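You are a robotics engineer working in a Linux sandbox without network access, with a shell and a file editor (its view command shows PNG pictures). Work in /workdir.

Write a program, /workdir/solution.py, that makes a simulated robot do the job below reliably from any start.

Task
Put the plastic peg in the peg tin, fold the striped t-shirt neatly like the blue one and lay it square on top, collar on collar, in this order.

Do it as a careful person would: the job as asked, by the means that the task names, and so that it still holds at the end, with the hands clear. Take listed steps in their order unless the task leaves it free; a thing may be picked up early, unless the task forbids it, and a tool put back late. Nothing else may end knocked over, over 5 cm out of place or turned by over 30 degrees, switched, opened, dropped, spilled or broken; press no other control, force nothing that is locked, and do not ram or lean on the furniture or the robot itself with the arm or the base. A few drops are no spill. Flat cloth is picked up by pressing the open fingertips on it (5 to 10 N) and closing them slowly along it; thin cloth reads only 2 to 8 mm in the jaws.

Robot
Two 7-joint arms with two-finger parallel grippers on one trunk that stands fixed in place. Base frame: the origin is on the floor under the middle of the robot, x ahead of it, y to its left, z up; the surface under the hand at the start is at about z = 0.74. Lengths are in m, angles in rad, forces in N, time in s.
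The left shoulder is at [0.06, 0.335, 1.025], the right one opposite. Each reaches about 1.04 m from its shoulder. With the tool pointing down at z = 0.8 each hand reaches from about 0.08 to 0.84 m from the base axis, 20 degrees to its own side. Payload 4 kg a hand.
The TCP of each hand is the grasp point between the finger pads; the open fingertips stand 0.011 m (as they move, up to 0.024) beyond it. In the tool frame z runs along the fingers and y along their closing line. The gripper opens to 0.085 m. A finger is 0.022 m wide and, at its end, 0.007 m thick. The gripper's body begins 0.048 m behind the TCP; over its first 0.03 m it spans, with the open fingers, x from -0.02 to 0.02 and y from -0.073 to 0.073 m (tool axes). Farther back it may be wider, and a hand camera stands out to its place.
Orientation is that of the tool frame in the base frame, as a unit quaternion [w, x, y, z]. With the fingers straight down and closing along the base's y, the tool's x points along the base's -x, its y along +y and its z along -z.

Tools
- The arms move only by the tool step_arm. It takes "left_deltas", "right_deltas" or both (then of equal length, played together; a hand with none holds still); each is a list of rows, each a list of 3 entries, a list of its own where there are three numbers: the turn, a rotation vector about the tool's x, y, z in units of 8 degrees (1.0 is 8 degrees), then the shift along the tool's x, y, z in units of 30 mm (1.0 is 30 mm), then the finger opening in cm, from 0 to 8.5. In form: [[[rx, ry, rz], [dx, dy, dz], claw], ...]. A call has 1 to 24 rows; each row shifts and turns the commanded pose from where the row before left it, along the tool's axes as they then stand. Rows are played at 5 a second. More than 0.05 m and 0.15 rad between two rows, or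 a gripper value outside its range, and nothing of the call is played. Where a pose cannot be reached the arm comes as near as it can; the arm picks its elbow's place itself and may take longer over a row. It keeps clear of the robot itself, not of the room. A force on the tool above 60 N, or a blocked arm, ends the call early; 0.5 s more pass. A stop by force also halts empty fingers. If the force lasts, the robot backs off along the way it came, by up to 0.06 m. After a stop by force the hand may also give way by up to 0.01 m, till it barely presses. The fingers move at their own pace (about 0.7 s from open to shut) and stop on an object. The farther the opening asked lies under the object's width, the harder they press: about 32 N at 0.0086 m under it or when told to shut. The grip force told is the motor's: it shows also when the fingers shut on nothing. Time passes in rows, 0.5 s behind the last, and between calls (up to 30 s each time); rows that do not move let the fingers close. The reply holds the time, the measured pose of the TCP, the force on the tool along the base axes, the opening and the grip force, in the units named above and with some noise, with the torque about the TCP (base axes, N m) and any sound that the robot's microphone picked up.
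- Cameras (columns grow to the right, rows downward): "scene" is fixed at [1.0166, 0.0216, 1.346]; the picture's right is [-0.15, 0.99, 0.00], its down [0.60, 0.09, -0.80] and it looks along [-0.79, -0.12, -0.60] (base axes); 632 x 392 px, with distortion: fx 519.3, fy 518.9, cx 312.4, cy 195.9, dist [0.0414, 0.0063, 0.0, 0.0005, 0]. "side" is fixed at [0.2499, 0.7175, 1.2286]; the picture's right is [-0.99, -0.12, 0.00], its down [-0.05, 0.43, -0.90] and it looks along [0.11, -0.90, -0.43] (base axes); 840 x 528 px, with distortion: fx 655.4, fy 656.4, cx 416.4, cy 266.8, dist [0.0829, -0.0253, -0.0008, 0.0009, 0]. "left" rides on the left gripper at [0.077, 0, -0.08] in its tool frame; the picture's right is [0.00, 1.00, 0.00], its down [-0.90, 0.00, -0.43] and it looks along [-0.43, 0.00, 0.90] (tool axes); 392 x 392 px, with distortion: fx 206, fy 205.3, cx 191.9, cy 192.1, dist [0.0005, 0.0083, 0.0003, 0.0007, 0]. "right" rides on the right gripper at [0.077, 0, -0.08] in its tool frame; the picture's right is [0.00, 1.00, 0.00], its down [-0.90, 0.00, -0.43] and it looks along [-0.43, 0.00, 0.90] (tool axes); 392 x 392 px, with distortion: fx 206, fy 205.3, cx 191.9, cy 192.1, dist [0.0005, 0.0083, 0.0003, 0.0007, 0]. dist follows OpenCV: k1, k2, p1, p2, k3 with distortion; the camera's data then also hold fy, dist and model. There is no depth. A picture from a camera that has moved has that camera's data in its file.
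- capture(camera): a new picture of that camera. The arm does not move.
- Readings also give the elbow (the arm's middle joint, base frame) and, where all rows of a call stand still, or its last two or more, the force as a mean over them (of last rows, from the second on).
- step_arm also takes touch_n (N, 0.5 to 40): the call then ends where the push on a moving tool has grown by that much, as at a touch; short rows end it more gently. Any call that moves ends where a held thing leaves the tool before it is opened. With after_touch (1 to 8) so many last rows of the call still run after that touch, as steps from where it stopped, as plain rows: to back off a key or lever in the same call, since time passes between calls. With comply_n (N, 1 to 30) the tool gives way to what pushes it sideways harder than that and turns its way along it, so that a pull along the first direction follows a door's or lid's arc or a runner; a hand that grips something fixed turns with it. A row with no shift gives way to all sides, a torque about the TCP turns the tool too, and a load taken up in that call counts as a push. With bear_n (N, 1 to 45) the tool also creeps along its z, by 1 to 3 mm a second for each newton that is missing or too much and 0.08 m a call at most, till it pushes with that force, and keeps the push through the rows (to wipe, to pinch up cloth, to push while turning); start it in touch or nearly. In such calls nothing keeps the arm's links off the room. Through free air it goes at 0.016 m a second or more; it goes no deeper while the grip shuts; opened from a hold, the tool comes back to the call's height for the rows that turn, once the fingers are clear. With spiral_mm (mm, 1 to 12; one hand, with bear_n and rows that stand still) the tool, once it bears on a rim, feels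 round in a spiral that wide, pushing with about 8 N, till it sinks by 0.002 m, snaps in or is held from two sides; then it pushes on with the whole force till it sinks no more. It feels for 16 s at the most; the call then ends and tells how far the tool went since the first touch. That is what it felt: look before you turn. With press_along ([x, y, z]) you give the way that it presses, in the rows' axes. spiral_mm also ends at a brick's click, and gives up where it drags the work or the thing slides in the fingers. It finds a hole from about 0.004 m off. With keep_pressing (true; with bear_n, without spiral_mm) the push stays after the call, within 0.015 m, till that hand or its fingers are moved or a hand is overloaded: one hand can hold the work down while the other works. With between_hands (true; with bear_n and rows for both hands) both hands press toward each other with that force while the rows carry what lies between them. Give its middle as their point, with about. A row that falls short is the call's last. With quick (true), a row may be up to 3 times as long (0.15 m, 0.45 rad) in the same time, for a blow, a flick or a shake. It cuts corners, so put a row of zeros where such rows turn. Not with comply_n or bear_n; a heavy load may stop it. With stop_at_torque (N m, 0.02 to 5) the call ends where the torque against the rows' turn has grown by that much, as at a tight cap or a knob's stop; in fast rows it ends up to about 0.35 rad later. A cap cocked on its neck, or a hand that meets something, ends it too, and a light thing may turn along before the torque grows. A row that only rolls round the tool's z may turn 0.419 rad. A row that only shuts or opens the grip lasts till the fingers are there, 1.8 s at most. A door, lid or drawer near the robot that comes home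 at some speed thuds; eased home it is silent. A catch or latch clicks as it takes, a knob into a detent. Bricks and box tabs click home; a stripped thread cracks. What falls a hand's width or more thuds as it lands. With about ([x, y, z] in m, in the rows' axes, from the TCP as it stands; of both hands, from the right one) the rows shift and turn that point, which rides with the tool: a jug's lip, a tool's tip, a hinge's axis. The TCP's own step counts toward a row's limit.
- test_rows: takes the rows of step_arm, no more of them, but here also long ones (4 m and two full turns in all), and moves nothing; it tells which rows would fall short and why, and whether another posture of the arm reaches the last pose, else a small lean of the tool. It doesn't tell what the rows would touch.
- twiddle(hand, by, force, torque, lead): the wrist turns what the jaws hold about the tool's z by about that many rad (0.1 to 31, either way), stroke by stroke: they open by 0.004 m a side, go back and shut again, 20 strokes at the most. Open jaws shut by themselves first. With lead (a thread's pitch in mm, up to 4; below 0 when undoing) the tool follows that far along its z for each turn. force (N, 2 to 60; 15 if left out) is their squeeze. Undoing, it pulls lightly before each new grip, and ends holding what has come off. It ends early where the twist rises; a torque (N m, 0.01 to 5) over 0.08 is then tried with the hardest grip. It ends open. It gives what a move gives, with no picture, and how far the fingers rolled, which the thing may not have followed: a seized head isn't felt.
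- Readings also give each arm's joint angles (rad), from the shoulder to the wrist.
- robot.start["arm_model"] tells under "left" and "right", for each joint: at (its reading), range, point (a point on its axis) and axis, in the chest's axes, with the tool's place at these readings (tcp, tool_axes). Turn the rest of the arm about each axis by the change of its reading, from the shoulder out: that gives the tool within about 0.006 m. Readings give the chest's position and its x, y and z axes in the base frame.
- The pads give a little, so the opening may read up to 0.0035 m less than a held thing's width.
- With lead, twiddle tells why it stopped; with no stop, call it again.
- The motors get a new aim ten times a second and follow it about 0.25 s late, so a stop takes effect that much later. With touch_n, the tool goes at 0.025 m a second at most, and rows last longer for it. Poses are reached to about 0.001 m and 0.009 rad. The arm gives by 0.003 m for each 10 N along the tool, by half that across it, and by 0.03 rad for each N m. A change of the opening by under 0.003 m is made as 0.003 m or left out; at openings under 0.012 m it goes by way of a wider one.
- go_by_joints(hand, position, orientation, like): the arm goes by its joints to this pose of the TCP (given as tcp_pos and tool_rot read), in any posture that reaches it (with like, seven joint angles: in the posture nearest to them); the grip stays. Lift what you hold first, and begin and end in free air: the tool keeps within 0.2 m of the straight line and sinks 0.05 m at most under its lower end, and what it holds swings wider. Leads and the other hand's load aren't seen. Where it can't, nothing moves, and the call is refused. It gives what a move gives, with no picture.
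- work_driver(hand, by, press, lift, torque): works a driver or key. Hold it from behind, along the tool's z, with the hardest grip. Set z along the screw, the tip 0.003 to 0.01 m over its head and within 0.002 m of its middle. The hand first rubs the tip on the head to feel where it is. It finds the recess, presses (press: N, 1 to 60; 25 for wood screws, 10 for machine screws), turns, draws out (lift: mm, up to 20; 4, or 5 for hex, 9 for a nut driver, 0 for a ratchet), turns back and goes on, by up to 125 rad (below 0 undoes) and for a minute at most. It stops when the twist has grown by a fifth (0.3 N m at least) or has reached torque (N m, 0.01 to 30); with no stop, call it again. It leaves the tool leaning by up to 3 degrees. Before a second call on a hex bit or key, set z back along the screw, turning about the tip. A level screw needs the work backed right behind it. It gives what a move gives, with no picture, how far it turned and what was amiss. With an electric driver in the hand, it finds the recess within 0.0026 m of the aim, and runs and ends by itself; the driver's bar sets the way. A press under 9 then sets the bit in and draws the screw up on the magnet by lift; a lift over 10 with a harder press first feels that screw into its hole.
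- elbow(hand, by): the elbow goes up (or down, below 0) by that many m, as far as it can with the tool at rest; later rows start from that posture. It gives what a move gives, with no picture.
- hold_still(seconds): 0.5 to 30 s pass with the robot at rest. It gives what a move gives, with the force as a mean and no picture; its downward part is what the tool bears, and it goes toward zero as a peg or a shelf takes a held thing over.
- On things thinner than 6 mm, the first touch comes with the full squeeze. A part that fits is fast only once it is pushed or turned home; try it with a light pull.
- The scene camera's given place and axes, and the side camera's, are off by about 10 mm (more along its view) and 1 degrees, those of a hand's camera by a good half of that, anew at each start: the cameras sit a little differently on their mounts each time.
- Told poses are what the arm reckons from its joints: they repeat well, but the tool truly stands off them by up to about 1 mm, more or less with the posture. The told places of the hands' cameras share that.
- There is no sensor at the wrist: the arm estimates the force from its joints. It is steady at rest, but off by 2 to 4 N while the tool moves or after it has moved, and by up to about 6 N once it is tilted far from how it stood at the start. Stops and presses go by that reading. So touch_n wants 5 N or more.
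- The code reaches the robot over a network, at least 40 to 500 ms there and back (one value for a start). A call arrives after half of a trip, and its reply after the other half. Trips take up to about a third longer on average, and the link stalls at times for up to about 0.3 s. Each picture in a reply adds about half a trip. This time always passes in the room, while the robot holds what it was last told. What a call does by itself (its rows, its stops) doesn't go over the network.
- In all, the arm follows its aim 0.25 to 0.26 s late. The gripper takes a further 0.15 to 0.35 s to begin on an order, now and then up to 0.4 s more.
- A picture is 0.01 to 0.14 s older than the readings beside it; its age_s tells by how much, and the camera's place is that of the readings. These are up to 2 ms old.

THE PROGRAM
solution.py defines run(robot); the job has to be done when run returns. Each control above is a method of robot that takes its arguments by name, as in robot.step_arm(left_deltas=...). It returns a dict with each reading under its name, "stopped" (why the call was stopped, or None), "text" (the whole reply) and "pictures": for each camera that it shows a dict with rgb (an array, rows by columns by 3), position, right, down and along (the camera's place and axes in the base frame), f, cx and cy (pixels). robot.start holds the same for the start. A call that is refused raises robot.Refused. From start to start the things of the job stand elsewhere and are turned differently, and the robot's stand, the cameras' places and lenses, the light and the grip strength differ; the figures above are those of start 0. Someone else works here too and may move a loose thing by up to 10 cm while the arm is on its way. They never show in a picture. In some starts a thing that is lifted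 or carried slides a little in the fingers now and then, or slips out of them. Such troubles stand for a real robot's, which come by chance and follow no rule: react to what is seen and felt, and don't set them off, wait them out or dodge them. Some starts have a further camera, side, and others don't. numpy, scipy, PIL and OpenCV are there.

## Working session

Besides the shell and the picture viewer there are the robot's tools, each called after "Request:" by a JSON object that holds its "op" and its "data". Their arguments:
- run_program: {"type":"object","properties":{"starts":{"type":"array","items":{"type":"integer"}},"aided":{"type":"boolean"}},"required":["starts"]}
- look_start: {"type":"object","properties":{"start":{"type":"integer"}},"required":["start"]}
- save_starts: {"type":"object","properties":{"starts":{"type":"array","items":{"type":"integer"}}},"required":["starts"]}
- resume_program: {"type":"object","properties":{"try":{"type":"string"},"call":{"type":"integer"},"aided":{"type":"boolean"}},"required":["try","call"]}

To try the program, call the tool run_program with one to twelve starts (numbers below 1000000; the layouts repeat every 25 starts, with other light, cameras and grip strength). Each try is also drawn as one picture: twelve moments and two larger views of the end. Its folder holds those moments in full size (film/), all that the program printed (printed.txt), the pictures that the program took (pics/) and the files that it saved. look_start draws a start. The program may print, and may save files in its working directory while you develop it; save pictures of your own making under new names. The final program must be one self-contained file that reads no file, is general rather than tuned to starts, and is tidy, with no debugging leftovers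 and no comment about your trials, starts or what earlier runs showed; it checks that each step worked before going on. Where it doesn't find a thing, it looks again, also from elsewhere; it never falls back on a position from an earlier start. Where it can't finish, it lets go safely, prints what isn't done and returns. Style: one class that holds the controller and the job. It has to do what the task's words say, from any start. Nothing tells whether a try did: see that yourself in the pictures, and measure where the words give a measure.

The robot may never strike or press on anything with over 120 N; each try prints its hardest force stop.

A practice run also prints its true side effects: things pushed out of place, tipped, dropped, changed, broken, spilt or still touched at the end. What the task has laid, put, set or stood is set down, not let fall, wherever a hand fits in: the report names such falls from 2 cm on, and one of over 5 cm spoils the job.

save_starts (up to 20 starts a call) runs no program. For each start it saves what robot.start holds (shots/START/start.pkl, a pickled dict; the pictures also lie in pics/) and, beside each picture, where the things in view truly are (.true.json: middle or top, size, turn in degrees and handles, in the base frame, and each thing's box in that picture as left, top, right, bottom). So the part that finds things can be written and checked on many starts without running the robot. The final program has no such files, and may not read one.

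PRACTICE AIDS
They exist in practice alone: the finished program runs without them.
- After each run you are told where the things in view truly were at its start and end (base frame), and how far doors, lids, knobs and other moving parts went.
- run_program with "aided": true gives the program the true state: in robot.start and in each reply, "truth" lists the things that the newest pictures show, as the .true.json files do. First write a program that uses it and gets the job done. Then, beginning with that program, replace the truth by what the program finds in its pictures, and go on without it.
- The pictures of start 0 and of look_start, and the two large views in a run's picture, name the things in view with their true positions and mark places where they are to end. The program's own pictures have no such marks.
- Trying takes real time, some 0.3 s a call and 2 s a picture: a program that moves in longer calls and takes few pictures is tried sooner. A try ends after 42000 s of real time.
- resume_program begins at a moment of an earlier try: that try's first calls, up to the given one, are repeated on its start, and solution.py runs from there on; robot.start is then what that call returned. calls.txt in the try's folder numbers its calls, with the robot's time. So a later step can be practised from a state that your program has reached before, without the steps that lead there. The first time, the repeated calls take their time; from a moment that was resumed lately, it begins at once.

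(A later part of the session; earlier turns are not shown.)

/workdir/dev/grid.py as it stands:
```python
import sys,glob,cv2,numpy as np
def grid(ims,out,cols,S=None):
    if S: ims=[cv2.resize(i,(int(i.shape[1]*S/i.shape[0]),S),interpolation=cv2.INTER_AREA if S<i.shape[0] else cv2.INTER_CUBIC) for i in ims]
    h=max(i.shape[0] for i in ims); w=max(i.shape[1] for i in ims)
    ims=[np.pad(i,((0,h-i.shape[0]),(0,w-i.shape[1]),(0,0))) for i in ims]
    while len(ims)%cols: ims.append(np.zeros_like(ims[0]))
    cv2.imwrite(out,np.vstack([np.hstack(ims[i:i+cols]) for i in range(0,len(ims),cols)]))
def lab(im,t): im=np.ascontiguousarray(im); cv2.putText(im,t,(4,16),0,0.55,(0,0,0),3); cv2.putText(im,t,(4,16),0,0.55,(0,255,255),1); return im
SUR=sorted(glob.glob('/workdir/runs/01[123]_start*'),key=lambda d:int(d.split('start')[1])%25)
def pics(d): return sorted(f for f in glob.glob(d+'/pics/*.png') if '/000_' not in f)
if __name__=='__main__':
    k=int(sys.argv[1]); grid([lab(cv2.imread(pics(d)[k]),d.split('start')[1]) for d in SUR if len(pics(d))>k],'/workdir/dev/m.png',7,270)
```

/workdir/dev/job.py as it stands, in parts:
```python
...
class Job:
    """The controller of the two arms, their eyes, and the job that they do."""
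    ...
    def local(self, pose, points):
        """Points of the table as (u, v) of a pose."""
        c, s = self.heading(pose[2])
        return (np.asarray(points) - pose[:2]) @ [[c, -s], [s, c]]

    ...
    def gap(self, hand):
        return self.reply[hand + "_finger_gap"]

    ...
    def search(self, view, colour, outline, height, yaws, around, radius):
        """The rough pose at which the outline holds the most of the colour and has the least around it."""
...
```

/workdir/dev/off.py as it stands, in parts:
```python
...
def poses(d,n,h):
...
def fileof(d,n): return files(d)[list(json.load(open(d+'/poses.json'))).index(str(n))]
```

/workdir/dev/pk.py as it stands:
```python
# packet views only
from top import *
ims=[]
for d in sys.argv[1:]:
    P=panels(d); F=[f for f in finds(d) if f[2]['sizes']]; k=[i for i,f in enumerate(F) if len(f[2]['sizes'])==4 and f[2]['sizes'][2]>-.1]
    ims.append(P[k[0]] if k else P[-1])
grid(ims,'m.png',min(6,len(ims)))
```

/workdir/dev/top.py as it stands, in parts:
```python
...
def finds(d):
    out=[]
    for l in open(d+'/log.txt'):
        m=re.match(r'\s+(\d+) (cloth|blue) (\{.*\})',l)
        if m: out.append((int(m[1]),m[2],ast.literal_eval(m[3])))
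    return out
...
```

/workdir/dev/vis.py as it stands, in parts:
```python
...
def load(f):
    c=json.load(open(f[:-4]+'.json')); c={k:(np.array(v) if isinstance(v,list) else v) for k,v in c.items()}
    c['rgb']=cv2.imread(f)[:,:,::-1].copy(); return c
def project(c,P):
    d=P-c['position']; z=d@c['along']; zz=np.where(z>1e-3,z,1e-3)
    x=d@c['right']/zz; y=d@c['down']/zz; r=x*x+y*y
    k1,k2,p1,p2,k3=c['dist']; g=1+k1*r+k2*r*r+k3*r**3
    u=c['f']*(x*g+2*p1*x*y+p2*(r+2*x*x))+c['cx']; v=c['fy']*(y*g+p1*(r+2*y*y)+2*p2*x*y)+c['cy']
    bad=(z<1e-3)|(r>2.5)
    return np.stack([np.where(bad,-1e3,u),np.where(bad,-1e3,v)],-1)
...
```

```bash
cd /workdir/dev; cmp job.py job_023.py && echo same; python3 summ.py ../runs/023_start* | grep -v -E "^  (gaps|confirm)" | sed -E 's/seen [0-9.]+ //g; s/The shirt is.*//' | cut -c1-200; tail -16 ../runs/023_start105/log.txt | cut -c1-230; tail -42 ../runs/023_start105/text.txt | grep -v -E "force|torque|chest|allow" | cut -c1-400; python3 pk.py ../runs/023_start{107,108,109,110,112,115,117,118,121,123,124}
```

```text
same
== 105 Trouble: the right arm fell short. | Trouble: the right arm fell short. | Not done: folding the shirt and laying it neatly on the pile.
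   50 [99, 70] rag 0.002;   65 [97, 77, -208, -1] rag 0.011;
  TRUE corners [[-170, 533], [-146, 736], [246, 505], [264, 663]] neck [260, 584] mid [63, 615] hem [[-157, 703], [-171, 586]] top -13
== 107 
   50 [96, 70] rag 0.005;   65 [91, 79, -209, -5] rag 0.009;   93 [82, 98, 5, -6] rag 0.005;   95 [82, 97, 5, -6] rag 0.005;   103 [83, 97, 4, -5] rag 0.004;
  TRUE corners [[-103, -77], [-104, 77], [97, -97], [100, 85]] neck [104, -10] mid [-6, 1] hem [[102, 50], [97, -43]] top 35
== 108 
   48 [93, 72] rag 0.006;   63 [89, 83, -208, -3] rag 0.018;   91 [87, 93, 6, -8] rag 0.008;   93 [87, 93, 6, -8] rag 0.008;   101 [87, 93, 4, -8] rag 0.007;
  TRUE corners [[-110, -81], [-100, 82], [98, -93], [97, 83]] neck [97, -15] mid [-10, 0] hem [[92, 27], [90, -47]] top 41
== 109 
   50 [97, 73] rag 0.003;   65 [97, 75, -210, -4] rag 0.008;   93 [85, 84, 4, 0] rag 0.009;   95 [85, 84, 4, 2] rag 0.009;   103 [85, 84, 5, 2] rag 0.01;
  TRUE corners [[-96, -83], [-106, 79], [107, -66], [98, 75]] neck [102, -1] mid [-8, 8] hem [[92, 34], [103, -48]] top 51
== 110 
   48 [97, 73] rag 0.003;   63 [96, 80, -208, -5] rag 0.006;   91 [86, 98, 5, -6] rag 0.008;   93 [87, 98, 5, -7] rag 0.008;   101 [86, 98, 5, -6] rag 0.007;
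  TRUE corners [[-102, -83], [-103, 84], [102, -89], [89, 100]] neck [98, -3] mid [-7, 6] hem [[96, 47], [96, -35]] top 41
== 112 
   50 [95, 70] rag 0.004;   65 [97, 82, -205, -5] rag 0.012;   93 [87, 101, -2, -11] rag 0.006;   95 [87, 101, -2, -11] rag 0.006;   103 [86, 101, -2, -10] rag 0.005;
  TRUE corners [[-105, -84], [-109, 77], [100, -94], [93, 92]] neck [103, -14] mid [-9, 5] hem [[91, 68], [102, -66]] top 41
== 115 
   50 [89, 71] rag 0.005;   65 [97, 81, -206, 7] rag 0.003;   93 [86, 105, 3, 6] rag 0.006;   95 [86, 105, 4, 7] rag 0.006;   103 [86, 106, 2, 8] rag 0.004;
  TRUE corners [[-105, -86], [-108, 84], [94, -87], [89, 104]] neck [99, 13] mid [-12, 8] hem [[93, 75], [88, -49]] top 40
== 117 
   48 [96, 72] rag 0.003;   63 [94, 81, -210, -4] rag 0.004;   91 [84, 104, 4, -12] rag 0.004;   93 [84, 104, 4, -12] rag 0.004;   101 [85, 104, 5, -12] rag 0.005;
  TRUE corners [[-108, -77], [-110, 80], [93, -98], [83, 98]] neck [98, -11] mid [-10, 6] hem [[87, 71], [97, -36]] top 43
== 118 
   48 [96, 74] rag 0.003;   63 [100, 71, -210, -4] rag 0.012;   91 [83, 98, 3, -12] rag 0.006;   93 [83, 98, 3, -12] rag 0.006;   101 [83, 98, 4, -11] rag 0.005;
  TRUE corners [[-103, -83], [-105, 77], [100, -98], [101, 80]] neck [102, -19] mid [-8, 0] hem [[98, 44], [95, -54]] top 37
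== 121 
   48 [95, 71] rag 0.003;   63 [93, 79, -212, -2] rag 0.006;   91 [82, 99, 0, -8] rag 0.003;   93 [82, 99, 0, -8] rag 0.003;   101 [82, 99, 0, -8] rag 0.002;
  TRUE corners [[-110, -83], [-109, 75], [93, -103], [93, 80]] neck [101, -15] mid [-10, 2] hem [[93, 44], [99, -42]] top 39
== 123 
   48 [95, 67] rag 0.005;   63 [92, 82, -211, -5] rag 0.007;   91 [81, 110, 3, -20] rag 0.012;   94 [81, 110, 3, -19] rag 0.012;   102 [82, 110, 2, -18] rag 0.012;
  TRUE corners [[-108, -77], [-96, 86], [99, -94], [96, 104]] neck [99, -14] mid [-6, 7] hem [[101, 96], [98, -46]] top 40
== 124 
   48 [94, 74] rag 0.004;   63 [97, 82, -211, -4] rag 0.007;   91 [87, 102, 5, -9] rag 0.004;   93 [87, 101, 6, -9] rag 0.004;   101 [87, 102, 5, -9] rag 0.004;
  TRUE corners [[-98, -87], [-108, 86], [93, -98], [85, 107]] neck [102, -10] mid [-10, 8] hem [[98, 66], [93, -19]] top 39
    confirm 0
    confirm 0
54 [114.2] fold_sides/tuck/pinch l:[0.625, -0.105, 0.748] [184, 28, 2] F[-1.1, 0.2, 1.5] gap35.2 g0.1 r:[0.262, -0.148, 0.742] [184, 0, 0] F[0.0, -0.4, 0.0] gap34.8 g0.1 
55 [115.8] fold_sides/tuck/pinch l:[0.627, -0.105, 0.746] [184, 28, 2] F[-1.5, 0.2, 4.9] gap35.2 g0.3 r:[0.262, -0.148, 0.741] [184, 0, 0] F[-0.7, -1.2, 9.1] gap34.8 g0.6 
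56 [118.8] fold_sides/tuck/pinch l:[0.627, -0.09, 0.747] [184, 28, 1] F[0.2, -0.3, 8.1] gap3.0 g27.8 r:[0.261, -0.131, 0.742] [184, 0, 0] F[-1.0, -3.2, 9.9] gap3.3 g33.5 
57 [121.3] fold_sides/tuck l:[0.613, 0.079, 0.902] [184, 28, 2] F[0.4, 0.3, 0.6] gap3.0 g27.7 r:[0.25, 0.034, 0.902] [184, 0, 0] F[0.1, -0.3, -0.6] gap3.3 g33.2 
60 [125.4] fold_sides/tuck l:[0.624, -0.088, 0.751] [184, 28, 2] F[0.0, 1.4, 2.6] gap3.0 g28.1 r:[0.26, -0.131, 0.752] [184, 0, 0] F[-0.8, 0.2, -0.4] gap3.3 g34.0 
63 [129.5] fold_sides/tuck/release l:[0.628, -0.138, 0.801] [184, 28, 2] F[-0.9, -0.2, 1.0] gap25.9 g0.1 r:[0.264, -0.18, 0.8] [184, 0, 0] F[-0.3, -1.0, -0.8] gap26.3 g0.1 
64 [133.0] fold_sides/seek/look l:[0.5, 0.321, 0.979] [180, 20, 0] F[0.1, -0.9, 1.3] gap85.1 g0.0 r:[0.398, -0.031, 1.089] [180, 14, 0] F[0.0, -0.5, 1.0] gap85.1 g0.1 
    65 cloth {'pose': [0.44, -0.043, 2.375], 'sizes': [0.097, 0.077, -0.208, -0.001], 'seen': 1.0, 'ragged': 0.011, 'reach': [0.095, 0.106]}
66 [139.4] fetch_pile/see_pile/seek/look l:[0.501, 0.32, 0.98] [180, 20, 0] F[0.8, -0.5, -1.4] gap85.1 g0.0 r:[0.469, -0.56, 1.021] [180, 14, 0] F[0.1, -0.6, 0.3] gap85.1 g0.1 
    67 blue {'pose': [0.504, -0.652, 10.923], 'sizes': [], 'seen': 0.802, 'ragged': 0.001, 'reach': [0.087, 0.088]}
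68 [142.9] lay_on_pile/fetch_pile/slide r:[0.476, -0.594, 0.962] [150, 8, 2] F[-0.7, -0.2, 0.1] gap85.1 g0.0 
69 [144.9] fetch_pile/__exit__/guarded/let_go l:[0.501, 0.32, 0.98] [180, 20, 0] F[-0.4, -0.9, -0.3] gap85.1 g0.1 r:[0.476, -0.594, 0.962] [150, 8, 1] F[-0.3, -0.3, -0.5] gap85.1 g0.0 
70 [146.2] fetch_pile/see_pile/seek/look l:[0.501, 0.343, 0.98] [180, 20, 0] F[-0.9, 0.0, 0.4] gap85.1 g0.0 r:[0.476, -0.595, 0.964] [150, 8, 2] F[0.2, -1.1, -0.4] gap85.1 g0.1 
71 [148.2] __exit__/guarded/let_go l:[0.501, 0.343, 0.98] [180, 20, 0] F[-1.2, 0.2, 0.4] gap85.1 g0.0 r:[0.477, -0.595, 0.964] [150, 8, 2] F[-0.1, -1.2, -0.4] gap85.1 g0.0 
left_finger_gap: 0.0851
left_joint angles: [-0.86, 0.234, -0.976, 1.922, 0.321, 0.759, -0.264]
left_elbow: [0.114, 0.4059, 1.4351]
right_tcp_pos: [0.4727, -0.5953, 0.9873]
right_tool_rot: [-0.032, 0.964, -0.256, 0.066]
right_finger_gap: 0.0851
right_joint angles: [-3.061, -0.929, -1.501, 1.52, -1.079, 1.672, 0.96]
right_elbow: [0.3991, -0.2909, 1.272]
right hand out of reach, approached as far as the arm can: row 2 (row 2: joint 1 at its end (1 is at the shoulder); short by 0.02 m and 0.122 rad)
## 71 __exit__/guarded/let_go 
clock: 148.2
left_tcp_pos: [0.493, 0.3428, 1.0022]
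left_tool_rot: [-0.001, 0.985, -0.001, 0.173]
left_finger_gap: 0.0851
left_joint angles: [-0.859, 0.234, -0.976, 1.922, 0.321, 0.759, -0.265]
left_elbow: [0.114, 0.4051, 1.4349]
right_tcp_pos: [0.4738, -0.5955, 0.9874]
right_tool_rot: [-0.032, 0.964, -0.255, 0.067]
right_finger_gap: 0.0851
right_joint angles: [-3.063, -0.93, -1.503, 1.517, -1.08, 1.672, 0.958]
right_elbow: [0.3992, -0.292, 1.2712]
```

View /workdir/dev/m.png

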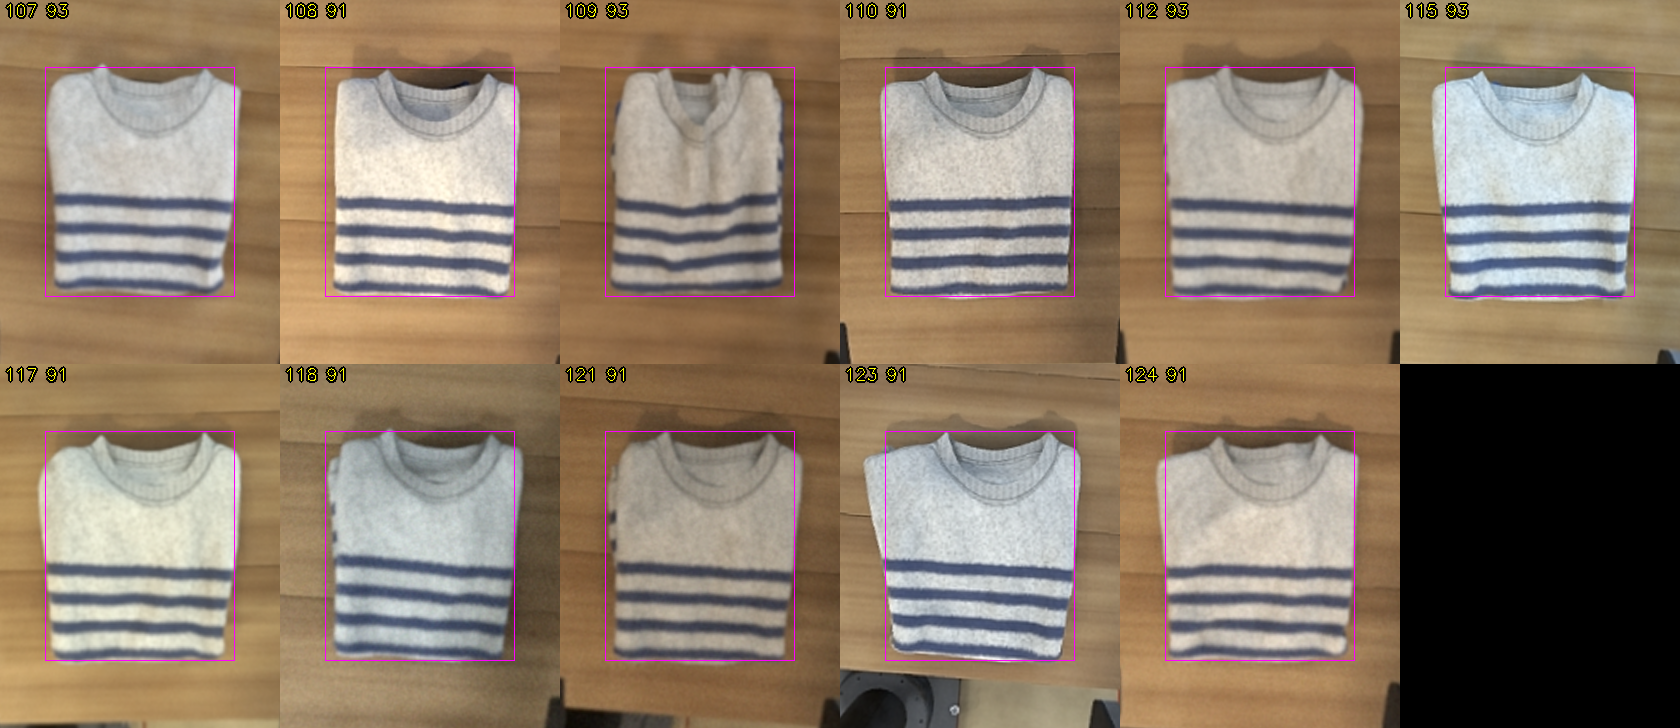

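```bash
cd /workdir/dev; cat > joints.py <<'E'
import sys,re,numpy as np
def J(d,h):
    out=[]
    for b in open(d+'/text.txt').read().split('## ')[1:]:
        out.append((b.split('\n')[0],np.array(eval(re.search(h+r'_joint angles: (\[.*?\])',b)[1])),np.array(eval(re.search(h+r'_elbow: (\[.*?\])',b)[1]))))
    return out
if __name__=='__main__':
    for n,q,e in J(sys.argv[1],sys.argv[2]): print(n[:40].ljust(40),q.round(2).tolist(),e.round(2).tolist())
E
python3 joints.py ../runs/023_start105 right | sed -n '2,7p;18,40p'; python3 - <<'E'
from joints import *
import glob,pickle
s=pickle.load(open('../shots/5/start.pkl','rb')); print(s['arm_model']['right']['range'])
for d in sorted(glob.glob('../runs/02[23]*')):
    print(d[-8:],*[(h[0],np.min([q[:3] for _,q,_ in J(d,h)[2:]],0).round(1).tolist(),np.max([q[:3] for _,q,_ in J(d,h)[2:]],0).round(1).tolist()) for h in('left','right')])
E
cat kin.py | head -40
```

```text
2 unwind_wrists                          [0.78, 0.3, 1.34, 1.95, -0.62, 0.89, 0.85] [0.16, -0.25, 1.43]
5 calibrate/seek/look                    [-0.25, 0.33, -1.0, 1.4, 0.45, 1.38, -0.74] [0.18, -0.37, 1.42]
7 calibrate/look                         [-0.91, 0.67, -1.61, 1.52, 0.48, 1.48, 0.91] [0.21, -0.54, 1.36]
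9 calibrate/look                         [-1.11, -0.16, -1.31, 1.79, -0.11, 1.16, -0.18] [0.02, -0.27, 1.44]
11 calibrate/look                        [-1.91, -0.78, -1.55, 1.28, -0.56, 1.76, -1.38] [0.15, -0.04, 1.32]
13 calibrate/look                        [-2.63, -0.26, -2.1, 1.89, -0.52, 0.86, 0.78] [0.15, -0.26, 1.43]
30 stow_peg/seek/look                    [-2.62, -0.26, -2.08, 1.89, -0.53, 0.86, 0.78] [0.15, -0.26, 1.43]
32 stow_peg/seek/look                    [-2.62, -0.26, -2.09, 1.89, -0.52, 0.86, 0.77] [0.15, -0.26, 1.43]
34 fold_sides/seek/look                  [-2.0, -0.33, -2.09, 1.43, -0.26, 1.3, -0.1] [0.11, -0.2, 1.42]
36 fold_sides/tuck/pinch                 [-1.89, -0.5, -2.46, 2.35, -0.7, 0.49, 0.06] [0.11, -0.13, 1.39]
39 fold_sides/tuck/pinch                 [-2.03, -0.59, -2.62, 2.38, -0.89, 0.37, 0.24] [0.15, -0.11, 1.37]
40 fold_sides/tuck/pinch                 [-2.04, -0.6, -2.64, 2.38, -0.91, 0.35, 0.26] [0.15, -0.11, 1.37]
41 fold_sides/tuck/pinch                 [-2.11, -0.58, -2.66, 2.41, -0.94, 0.33, 0.35] [0.16, -0.12, 1.38]
42 fold_sides/tuck                       [-1.56, -0.1, -2.04, 2.24, -0.12, 0.86, -0.36] [0.05, -0.28, 1.44]
45 fold_sides/tuck                       [-1.68, -0.73, -2.47, 2.01, -0.74, 0.66, -0.26] [0.07, -0.05, 1.34]
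48 fold_sides/tuck/release               [-1.58, -0.7, -2.39, 1.84, -0.63, 0.86, -0.45] [0.04, -0.05, 1.34]
49 fold_sides/seek/look                  [-1.55, -0.28, -2.04, 1.48, -0.13, 1.32, -0.51] [0.04, -0.21, 1.43]
51 fold_sides/tuck/pinch                 [-1.97, -0.5, -2.46, 2.38, -0.73, 0.47, 0.2] [0.12, -0.14, 1.39]
54 fold_sides/tuck/pinch                 [-2.11, -0.58, -2.62, 2.41, -0.94, 0.34, 0.39] [0.17, -0.12, 1.37]
55 fold_sides/tuck/pinch                 [-2.12, -0.59, -2.64, 2.42, -0.95, 0.34, 0.4] [0.17, -0.12, 1.37]
56 fold_sides/tuck/pinch                 [-2.04, -0.6, -2.6, 2.38, -0.93, 0.37, 0.32] [0.15, -0.11, 1.37]
57 fold_sides/tuck                       [-1.45, -0.53, -2.18, 1.78, -0.49, 1.09, -0.49] [0.02, -0.12, 1.38]
60 fold_sides/tuck                       [-1.96, -0.59, -2.49, 2.37, -0.92, 0.44, 0.32] [0.14, -0.1, 1.37]
63 fold_sides/tuck/release               [-1.94, -0.43, -2.28, 2.41, -0.67, 0.54, 0.27] [0.11, -0.16, 1.41]
64 fold_sides/seek/look                  [-1.53, -0.37, -1.96, 1.43, -0.22, 1.35, -0.47] [0.04, -0.17, 1.41]
66 fetch_pile/see_pile/seek/look         [-3.0, -0.44, -1.96, 1.59, -0.63, 1.28, 1.13] [0.24, -0.29, 1.4]
68 lay_on_pile/fetch_pile/slide          [-3.06, -0.92, -1.52, 1.52, -1.07, 1.66, 0.95] [0.4, -0.29, 1.27]
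69 fetch_pile/__exit__/guarded/let_go    [-3.06, -0.92, -1.52, 1.52, -1.07, 1.66, 0.95] [0.4, -0.29, 1.27]
70 fetch_pile/see_pile/seek/look         [-3.06, -0.93, -1.5, 1.52, -1.08, 1.67, 0.96] [0.4, -0.29, 1.27]
[[-3.05433, 3.05433], [-2.19911, 2.19911], [-3.05433, 3.05433], [0.03491, 2.53073], [-3.05433, 3.05433], [-2.04204, 2.04204], [-3.05433, 3.05433]]
_start26 ('l', [-0.8, 0.0, -1.3], [1.4, 1.2, 0.4]) ('r', [-1.2, 0.1, -1.6], [0.6, 0.9, 0.2])
_start29 ('l', [-0.9, 0.1, -1.1], [1.6, 1.3, 0.6]) ('r', [-1.4, 0.2, -1.4], [0.6, 1.1, -0.3])
_start30 ('l', [-0.8, 0.1, -1.1], [1.6, 1.1, 0.6]) ('r', [-1.5, -0.1, -1.6], [0.6, 1.2, -0.0])
_start32 ('l', [-0.9, 0.2, -1.1], [0.7, 1.2, -0.3]) ('r', [-1.4, 0.3, -1.4], [0.5, 0.9, -0.5])
_start33 ('l', [-0.8, 0.2, -1.0], [1.5, 1.3, 0.5]) ('r', [-1.3, 0.2, -1.4], [0.6, 1.3, -0.1])
_start34 ('l', [-0.8, 0.2, -1.0], [0.7, 1.3, -0.4]) ('r', [-1.2, 0.2, -1.5], [0.6, 1.1, -0.2])
start105 ('l', [-0.9, 0.2, -1.1], [0.7, 1.1, -0.4]) ('r', [-3.1, -0.9, -2.7], [-0.2, 0.7, -1.0])
start107 ('l', [-0.9, 0.1, -1.1], [1.6, 1.2, 0.7]) ('r', [-1.4, 0.2, -1.5], [0.5, 1.0, -0.3])
start108 ('l', [-0.9, 0.2, -1.1], [1.5, 1.3, 0.5]) ('r', [-1.3, 0.2, -1.4], [0.6, 1.3, -0.3])
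start109 ('l', [-0.8, 0.1, -1.0], [1.6, 1.3, 0.6]) ('r', [-1.4, 0.1, -1.5], [0.5, 1.2, -0.2])
start110 ('l', [-0.8, 0.2, -1.0], [1.5, 1.4, 0.5]) ('r', [-1.4, 0.2, -1.4], [0.6, 1.1, -0.1])
start112 ('l', [-0.8, 0.2, -1.1], [1.5, 1.2, 0.5]) ('r', [-1.2, 0.1, -1.5], [0.6, 1.1, -0.1])
start115 ('l', [-0.8, 0.1, -1.0], [1.5, 1.4, 0.5]) ('r', [-1.3, 0.2, -1.4], [0.6, 1.3, -0.3])
start117 ('l', [-0.8, 0.2, -1.0], [1.4, 1.4, 0.4]) ('r', [-1.3, 0.3, -1.3], [0.6, 1.1, -0.2])
start118 ('l', [-0.8, 0.1, -1.0], [1.6, 1.3, 0.6]) ('r', [-1.3, 0.1, -1.5], [0.6, 1.3, -0.2])
start121 ('l', [-0.8, 0.1, -1.0], [1.6, 1.3, 0.6]) ('r', [-1.3, 0.2, -1.4], [0.6, 1.1, -0.3])
start123 ('l', [-0.8, 0.1, -1.0], [1.6, 1.4, 0.6]) ('r', [-1.4, 0.2, -1.3], [0.6, 1.1, -0.3])
start124 ('l', [-0.8, 0.1, -1.0], [1.5, 1.3, 0.6]) ('r', [-1.4, 0.2, -1.4], [0.6, 1.2, -0.3])
import pickle,numpy as np
from scipy.spatial.transform import Rotation as Rot
from scipy.optimize import least_squares
S=pickle.load(open('/workdir/shots/0/start.pkl','rb')); CH=np.array([0,0,1.025])
def fk(h,q):
    m=S['arm_model'][h]; P=np.array(m['point']+[m['tcp']],float); A=np.array(m['axis']+list(m['tool_axes']),float)
    for i in range(7):
        R=Rot.from_rotvec(A[i]/np.linalg.norm(A[i])*(q[i]-m['at'][i])).as_matrix(); o=P[i].copy()
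        P[i+1:]=(P[i+1:]-o)@R.T+o; A[i+1:]=A[i+1:]@R.T
    return P+CH,A[7:].T
def seg(a,b,c,d):
    t=np.linspace(0,1,25)[:,None]; return np.linalg.norm((a+t*(b-a))[:,None]-(c+t*(d-c)),axis=2).min()
def clearance(ql,qr):
    (L,_),(R,_)=fk('left',ql),fk('right',qr); I=[(1,3,'upper'),(3,5,'fore'),(5,7,'hand')]
    return min((seg(L[a],L[b],R[c],R[d]),n,m) for a,b,n in I for c,d,m in I if not n==m=='hand')
if __name__=='__main__':
    G={}; exec(open('job.py').read(),G); J=G['Job'](type('R',(),{'start':S}))
    for h,k in G['SIDES'].items():
        w=J.parked(h); R=J.tool_axes(w[3],w[4:6]); p=w[:3]-.024*R[:,2]
        for out in(0,.08,.14):
            def res(q):
                P,A=fk(h,q); return np.r_[P[7]-p,(A-R).ravel()*.3,P[3][1]-(k*(.335+out)+(w[1]-k*.335)*.3)]
            q=least_squares(res,[-.3,.4,-.5,1.7,.2,1.1,0]).x; print(h,out,q.round(2),fk(h,q)[0][3].round(2))
```

```bash
cd /workdir/dev; cat > cross.py <<'E'
import sys,re,json,numpy as np
from top import finds
for d in sys.argv[1:]:
    L=[l for l in open(d+'/log.txt') if 'fold_across' in l and 'release' not in l]
    if not L: continue
    F=finds(d); pk=[r for n,c,r in F if len(r['sizes'])==4 and r['sizes'][2]>-.1][0]; st=[r for n,c,r in F if len(r['sizes'])==4][0]
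    s=''
    for l in L[-4:]:
        a=re.findall(r'[lr]:\[.*?\] \[(.*?)\]',l); s+=' '+'|'.join(','.join(x.split(', ')[1:]) for x in a)
    g=re.findall(r'gap([\d.]+) g([\d.]+)',L[-2]); p=[np.array(eval(x)) for x in re.findall(r'[lr]:(\[.*?\]) \[',L[-4])]; q=[np.array(eval(x)) for x in re.findall(r'[lr]:(\[.*?\]) \[',L[-2])]
    w=pk['sizes']; z=st['sizes']
    print(d.split('start')[1].rjust(3),f"x{st['pose'][0]:.2f} y{st['pose'][1]:.2f} strip L{1000*(z[1]-z[3]):.0f} R{1000*(z[1]+z[3]):.0f} -> L{1000*(w[1]-w[3]):.0f} R{1000*(w[1]+w[3]):.0f}",s,' '.join(a+'@'+b for a,b in g),f"d{1000*np.linalg.norm(p[0]-p[1]):.0f}/{1000*np.linalg.norm(q[0]-q[1]):.0f}")
E
python3 cross.py ../runs/022_start* ../runs/023_start*
```

```text
 26 x0.47 y-0.05 strip L78 R74 -> L100 R92  1,-10|-1,10 33,-25|27,31 32,-31|38,24 24,-12|19,7 7.3@5.5 5.3@42.7 d86/94
 29 x0.57 y-0.03 strip L88 R80 -> L108 R94  1,-10|-1,10 32,-25|27,31 38,-24|32,31 26,-7|23,13 5.6@27.8 6.5@15.0 d87/94
 30 x0.44 y-0.05 strip L84 R74 -> L108 R92  1,-10|-1,10 33,-35|26,40 36,-36|34,39 26,-9|18,11 3.9@23.0 6.0@18.4 d88/95
 33 x0.57 y-0.03 strip L90 R80 -> L115 R105  0,-5|0,5 33,-31|27,37 36,-33|34,35 25,-4|24,6 7.1@23.2 5.4@30.7 d112/116
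107 x0.53 y-0.02 strip L84 R74 -> L104 R92  1,-10|-1,10 32,-26|28,30 38,-24|32,31 26,-7|19,12 5.2@31.5 5.7@33.6 d83/88
108 x0.57 y-0.03 strip L86 R80 -> L101 R85  1,-10|0,10 32,-25|27,29 36,-28|35,29 26,-9|25,10 5.7@29.6 5.1@39.3 d81/88
109 x0.52 y-0.04 strip L79 R71 -> L84 R84  1,-10|-1,10 32,-25|27,31 37,-25|33,30 26,-8|18,11 5.5@23.0 5.5@33.5 d82/88
110 x0.55 y-0.04 strip L85 R75 -> L104 R92  2,-10|-1,10 34,-23|25,32 35,-28|35,28 25,-10|22,9 5.7@25.6 5.7@24.1 d83/88
112 x0.50 y-0.03 strip L87 R77 -> L112 R90  2,-10|-2,10 34,-22|24,33 35,-27|34,28 25,-10|23,10 5.4@30.2 4.4@37.8 d83/88
115 x0.57 y-0.03 strip L74 R88 -> L99 R111  2,-10|-1,10 32,-25|27,31 37,-25|33,31 26,-8|24,12 6.0@15.7 6.0@16.7 d81/88
117 x0.62 y-0.03 strip L85 R77 -> L116 R92  2,-10|-1,10 33,-24|26,32 34,-29|35,28 25,-10|25,10 5.0@30.9 5.0@30.9 d83/90
118 x0.52 y-0.04 strip L75 R67 -> L110 R86  1,-10|-1,10 33,-24|26,32 36,-26|33,30 26,-8|20,11 6.0@17.2 6.5@15.8 d84/89
121 x0.57 y-0.02 strip L81 R77 -> L107 R91  1,-10|-1,10 33,-24|26,31 37,-25|32,31 26,-8|20,12 6.1@17.9 6.5@17.9 d82/89
123 x0.62 y-0.02 strip L87 R77 -> L130 R90  1,-10|0,10 31,-26|27,30 37,-26|33,31 26,-8|21,11 4.1@16.1 6.0@19.3 d81/87
124 x0.57 y-0.03 strip L86 R78 -> L111 R93  1,-10|-1,10 33,-24|27,31 37,-26|33,30 26,-8|23,12 6.0@14.4 6.0@15.9 d82/87
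```

```bash
cd /workdir/runs; for d in 022* 023*; do echo -n "${d: -3} "; grep -E "fold_across( |/pinch)" $d/log.txt | tail -4 | sed -E 's/.*gap([0-9.]+) g([0-9.]+) r:.*gap([0-9.]+) g([0-9.]+).*/\1@\2,\3@\4/' | tr '\n' ' '; echo; done; grep -E "fold_across/pinch" 023_start123/log.txt 023_start109/log.txt -h | cut -c1-200; awk '/^## .*fold_across\/pinch/{n++} n==4' 023_start123/text.txt | head -30 | grep -v -E "^(chest|left_|right_|clock)" | cut -c1-400; grep -h -v -E "^(chest|left_|right_|clock|##|left joints|right joints)" 023*/text.txt | sed 's/[-0-9.]\+/N/g' | sort | uniq -c | sort -rn | head -12 | cut -c1-260
```

```text
t26 8.0@10.0,6.3@23.2 7.3@5.8,5.9@21.9 7.3@5.5,5.3@42.7 7.3@5.2,5.3@43.1 
t29 6.5@18.4,6.8@17.2 6.0@16.8,6.5@16.3 5.6@27.8,6.5@15.0 5.6@27.6,6.5@15.1 
t30 8.4@3.5,6.3@20.1 3.9@23.0,6.0@18.6 3.9@23.0,6.0@18.4 3.9@22.6,6.0@18.5 
t32 
t33 8.2@26.0,8.8@5.8 7.1@23.4,5.4@31.0 7.1@23.2,5.4@30.7 6.8@23.0,5.1@30.7 
t34 
105 
107 8.8@5.4,6.5@22.0 5.2@31.9,6.0@19.7 5.2@31.5,5.7@33.6 5.2@31.8,5.2@33.5 
108 6.0@31.3,8.4@5.7 5.7@29.3,5.1@39.6 5.7@29.6,5.1@39.3 5.7@29.7,5.1@39.4 
109 6.5@24.6,6.5@22.1 6.0@23.1,6.0@20.5 5.5@23.0,5.5@33.5 5.5@23.1,5.3@33.7 
110 6.0@27.3,6.0@26.8 5.7@26.1,5.7@24.7 5.7@25.6,5.7@24.1 5.1@25.2,5.7@24.3 
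112 6.1@32.7,8.2@4.5 5.4@30.9,4.4@37.8 5.4@30.2,4.4@37.8 5.4@30.9,4.4@37.7 
115 6.9@18.0,6.9@19.1 6.0@15.2,6.0@17.3 6.0@15.7,6.0@16.7 6.0@15.1,6.0@16.3 
117 6.5@17.3,6.5@17.6 6.1@15.7,5.0@30.4 5.0@30.9,5.0@30.9 5.0@30.0,5.0@31.0 
118 6.7@18.8,7.3@18.4 6.0@17.2,6.5@15.7 6.0@17.2,6.5@15.8 6.0@16.9,6.5@15.4 
121 6.5@19.2,6.8@19.6 6.1@18.2,6.5@18.2 6.1@17.9,6.5@17.9 6.1@17.6,6.5@17.8 
123 4.3@17.4,6.7@22.3 4.1@16.9,6.0@20.1 4.1@16.1,6.0@19.3 4.1@16.5,6.0@19.3 
124 6.8@15.8,6.8@16.7 6.0@14.4,6.0@15.8 6.0@14.4,6.0@15.9 6.0@14.5,6.0@15.9 
74 [145.8] lay_on_pile/fold_across/pinch l:[0.621, 0.022, 0.786] [274, 1, -10] F[-0.6, 0.5, -1.2] gap39.6 g0.1 r:[0.626, -0.066, 0.784] [94, -1, 10] F[-1.4, -0.8, -1.5] gap40.3 g0.0 
77 [147.7] lay_on_pile/fold_across/pinch l:[0.62, 0.021, 0.75] [274, 1, -10] F[0.6, 0.5, 0.7] gap39.6 g0.1 r:[0.626, -0.066, 0.75] [94, -1, 10] F[-0.7, 0.4, 0.3] gap40.3 g0.0 
78 [149.1] lay_on_pile/fold_across/pinch l:[0.621, 0.019, 0.744] [274, 1, -10] F[0.2, 2.4, 2.5] gap40.1 g0.6 r:[0.626, -0.066, 0.744] [94, -1, 10] F[0.3, 1.3, 3.8] gap40.3 g0.1 
79 [152.0] lay_on_pile/fold_across/pinch l:[0.639, 0.019, 0.746] [274, 1, -10] F[-1.2, 0.7, 6.1] gap4.3 g17.4 r:[0.646, -0.062, 0.746] [94, 0, 10] F[-3.5, -0.5, 7.3] gap6.7 g22.3 
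76 [141.5] lay_on_pile/fold_across/pinch l:[0.514, 0.01, 0.786] [276, 1, -10] F[-0.7, 0.8, 0.2] gap40.5 g0.1 r:[0.524, -0.078, 0.785] [96, -1, 10] F[-0.4, -0.7, 1.5] gap40.0 g0.0 
79 [143.1] lay_on_pile/fold_across/pinch l:[0.514, 0.009, 0.749] [276, 1, -10] F[0.3, 0.1, 0.2] gap40.5 g0.1 r:[0.524, -0.078, 0.75] [96, -1, 10] F[-0.3, -0.1, 1.0] gap40.0 g0.1 
80 [144.3] lay_on_pile/fold_across/pinch l:[0.515, 0.009, 0.744] [276, 1, -10] F[-1.7, 2.6, 4.1] gap40.8 g0.5 r:[0.524, -0.077, 0.745] [96, -1, 10] F[-0.5, -1.1, 2.3] gap40.0 g0.1 
81 [147.2] lay_on_pile/fold_across/pinch l:[0.534, 0.008, 0.745] [276, 1, -10] F[-3.5, -0.9, 7.4] gap6.5 g24.6 r:[0.543, -0.074, 0.746] [96, -1, 10] F[-2.1, -1.1, 7.0] gap6.5 g22.1 
## 79 lay_on_pile/fold_across/pinch 
left joints allow a turn about the tool's z of: [5.585, -1.396]
right joints allow a turn about the tool's z of: [1.571, -5.411]
## 80 lay_on_pile/fold_across 
      2 right hand out of reach, approached as far as the arm can: row N (row N: joint N at its end (N is at the shoulder); short by N m and N rad)
```

```bash
cd /workdir/dev; cat > hang.py <<'E'
import sys
from top import *
from vis import project
ims=[]; cam=sys.argv[1]
for d in sys.argv[2:]:
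    L=[l for l in open(d+'/log.txt') if 'fold_across ' in l]
    for l in L[-2:-1]:
        n=int(l.split()[0])+(1 if cam=='scene' else 2); P=np.mean([eval(x) for x in re.findall(r'[lr]:(\[.*?\]) \[',l)],0)-(0,0,.10)
        f=fileof(d,n)
        if cam not in f: continue
        c=load(f); p=np.array(project(c,P[None])).ravel(); w=c['f']*.17/np.linalg.norm(np.array(c['position'])-P)
        M=np.array([[135/w,0,135-p[0]*135/w],[0,135/w,135-p[1]*135/w]])
        ims.append(lab(cv2.warpAffine(c['rgb'][:,:,::-1].copy(),M,(270,270),flags=cv2.INTER_CUBIC),d[-3:]))
grid(ims,'m.png',6)
E
python3 hang.py scene ../runs/023_start{107,108,109,110,112,115,117,118,121,123,124} ../runs/022_start30
```

```text
(no output)
```

View /workdir/dev/m.png

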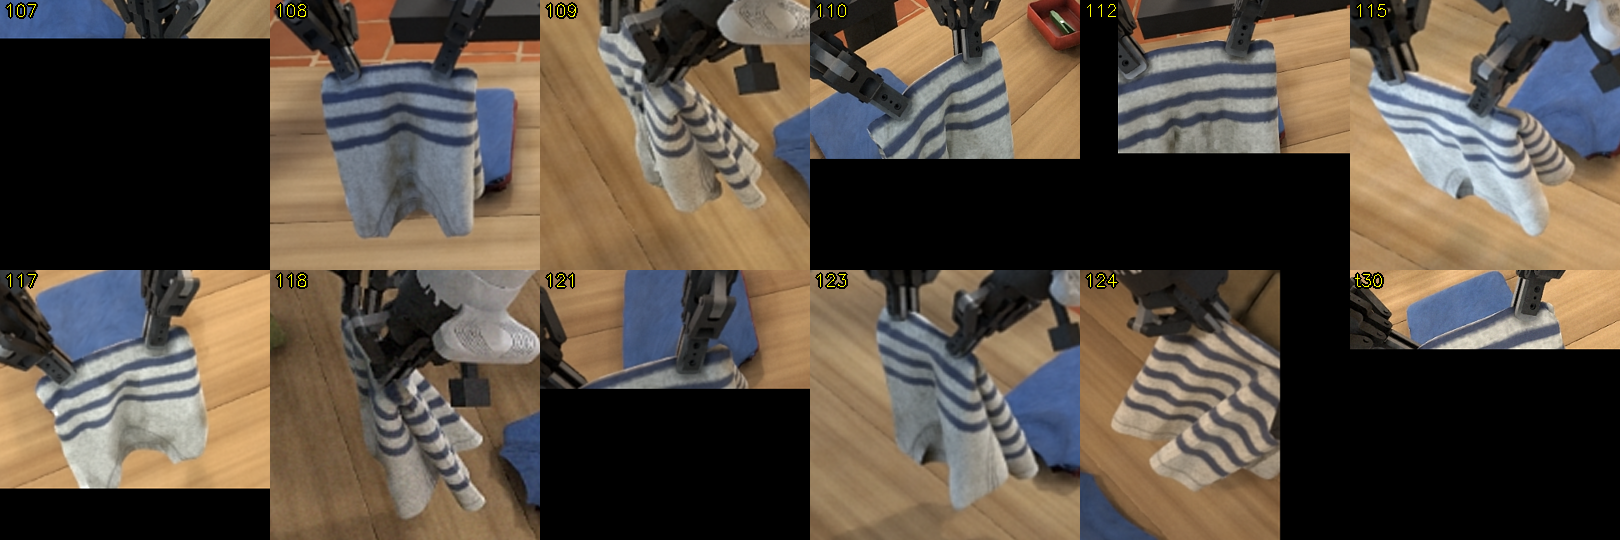

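```bash
cd /workdir/dev; cat > cuffs.py <<'E'
import sys,json,numpy as np
from top import finds
import job
J=job.Job(type('R',(),{'start':{}}))
for d in sys.argv[1:]:
    P=json.load(open(d+'/poses.json')); s=d[-3:]
    for n,c,r in finds(d):
        if c=='cloth' and (len(r['sizes'])==2 or len(r['sizes'])==4 and r['sizes'][2]<-.1):
            t=[x for x in P[str(n)]['truth'] if x['name'].startswith('striped')][0]; C=np.array(t['own_corners'])
            q=np.c_[J.local(np.array(r['pose']),C[:,:2]),C[:,2]-.74]
            f=lambda a:'(%d,%d,%d)'%tuple((a*1000).round())
            s+=f"  T{len(r['sizes'])//2} Lhem{f(q[0])} Lcuff{f(q[3])}"+(f" Rhem{f(q[1])} Rcuff{f(q[2])}" if len(r['sizes'])==4 else '')+f" top{1000*(t['top_z']-.74):.0f}"
    print(s)
E
python3 cuffs.py ../runs/023_start1{05,07,08,09,10,12,15,17,18,21,23,24} ../runs/021_start{19,27}
cat > tuckpics.py <<'E'
import sys
from top import *
from vis import project
ims=[]
for d in sys.argv[1:]:
    L=[l for l in open(d+'/log.txt') if 'tuck ' in l]
    for l in L:
        P=np.mean([eval(x) for x in re.findall(r'[lr]:(\[.*?\]) \[',l)],0); P[2]=.80
        c=load(fileof(d,int(l.split()[0])+1)); p=np.array(project(c,P[None])).ravel(); w=c['f']*.28/np.linalg.norm(np.array(c['position'])-P)
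        M=np.array([[200/w,0,200-p[0]*200/w],[0,200/w,130-p[1]*200/w]])
        ims.append(lab(cv2.warpAffine(c['rgb'][:,:,::-1].copy(),M,(400,300),flags=cv2.INTER_CUBIC),d[-3:]))
grid(ims,'m.png',4)
E
python3 tuckpics.py ../runs/023_start{108,109,117}
```

```text
105  T1 Lhem(-219,63,2) Lcuff(105,-83,2) top25  T2 Lhem(-212,64,2) Lcuff(99,52,25) Rhem(-209,-54,2) Rcuff(116,46,8) top29
107  T1 Lhem(-224,36,2) Lcuff(104,-77,1) top22  T2 Lhem(-214,28,2) Lcuff(120,30,12) Rhem(-210,-42,2) Rcuff(132,73,13) top23
108  T1 Lhem(-223,34,2) Lcuff(114,-81,2) top19  T2 Lhem(-210,22,2) Lcuff(109,54,24) Rhem(-204,-60,2) Rcuff(116,40,8) top31
109  T1 Lhem(-224,34,2) Lcuff(100,-76,1) top18  T2 Lhem(-213,33,2) Lcuff(105,58,23) Rhem(-211,-49,2) Rcuff(115,46,8) top29
110  T1 Lhem(-221,34,2) Lcuff(110,-80,2) top18  T2 Lhem(-211,44,2) Lcuff(111,55,24) Rhem(-209,-44,1) Rcuff(121,49,8) top29
112  T1 Lhem(-220,34,2) Lcuff(115,-82,1) top20  T2 Lhem(-207,52,2) Lcuff(115,60,21) Rhem(-208,-79,2) Rcuff(112,53,9) top29
115  T1 Lhem(-225,35,2) Lcuff(104,-77,1) top20  T2 Lhem(-213,46,2) Lcuff(125,44,5) Rhem(-207,-37,2) Rcuff(129,37,7) top26
117  T1 Lhem(-223,33,2) Lcuff(104,-78,3) top18  T2 Lhem(-212,48,2) Lcuff(111,67,22) Rhem(-213,-37,2) Rcuff(117,46,9) top28
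118  T1 Lhem(-222,36,2) Lcuff(109,-82,2) top19  T2 Lhem(-214,33,2) Lcuff(120,57,10) Rhem(-210,-51,1) Rcuff(114,37,9) top27
121  T1 Lhem(-221,32,2) Lcuff(110,-80,1) top20  T2 Lhem(-212,27,2) Lcuff(107,54,24) Rhem(-214,-41,2) Rcuff(115,38,9) top29
123  T1 Lhem(-226,38,3) Lcuff(110,-86,3) top19  T2 Lhem(-211,33,2) Lcuff(110,62,24) Rhem(-209,-33,1) Rcuff(120,56,9) top29
124  T1 Lhem(-223,33,2) Lcuff(111,-81,2) top18  T2 Lhem(-212,43,2) Lcuff(115,70,22) Rhem(-211,-56,2) Rcuff(117,54,9) top27
t19  T1 Lhem(-219,15,2) Lcuff(124,-77,1) top19  T2 Lhem(-205,8,2) Lcuff(133,61,14) Rhem(-207,-12,1) Rcuff(127,21,9) top30
t27  T1 Lhem(-217,11,2) Lcuff(123,-73,1) top19  T2 Lhem(-208,15,2) Lcuff(134,62,13) Rhem(-211,-13,1) Rcuff(121,46,8) top28
```

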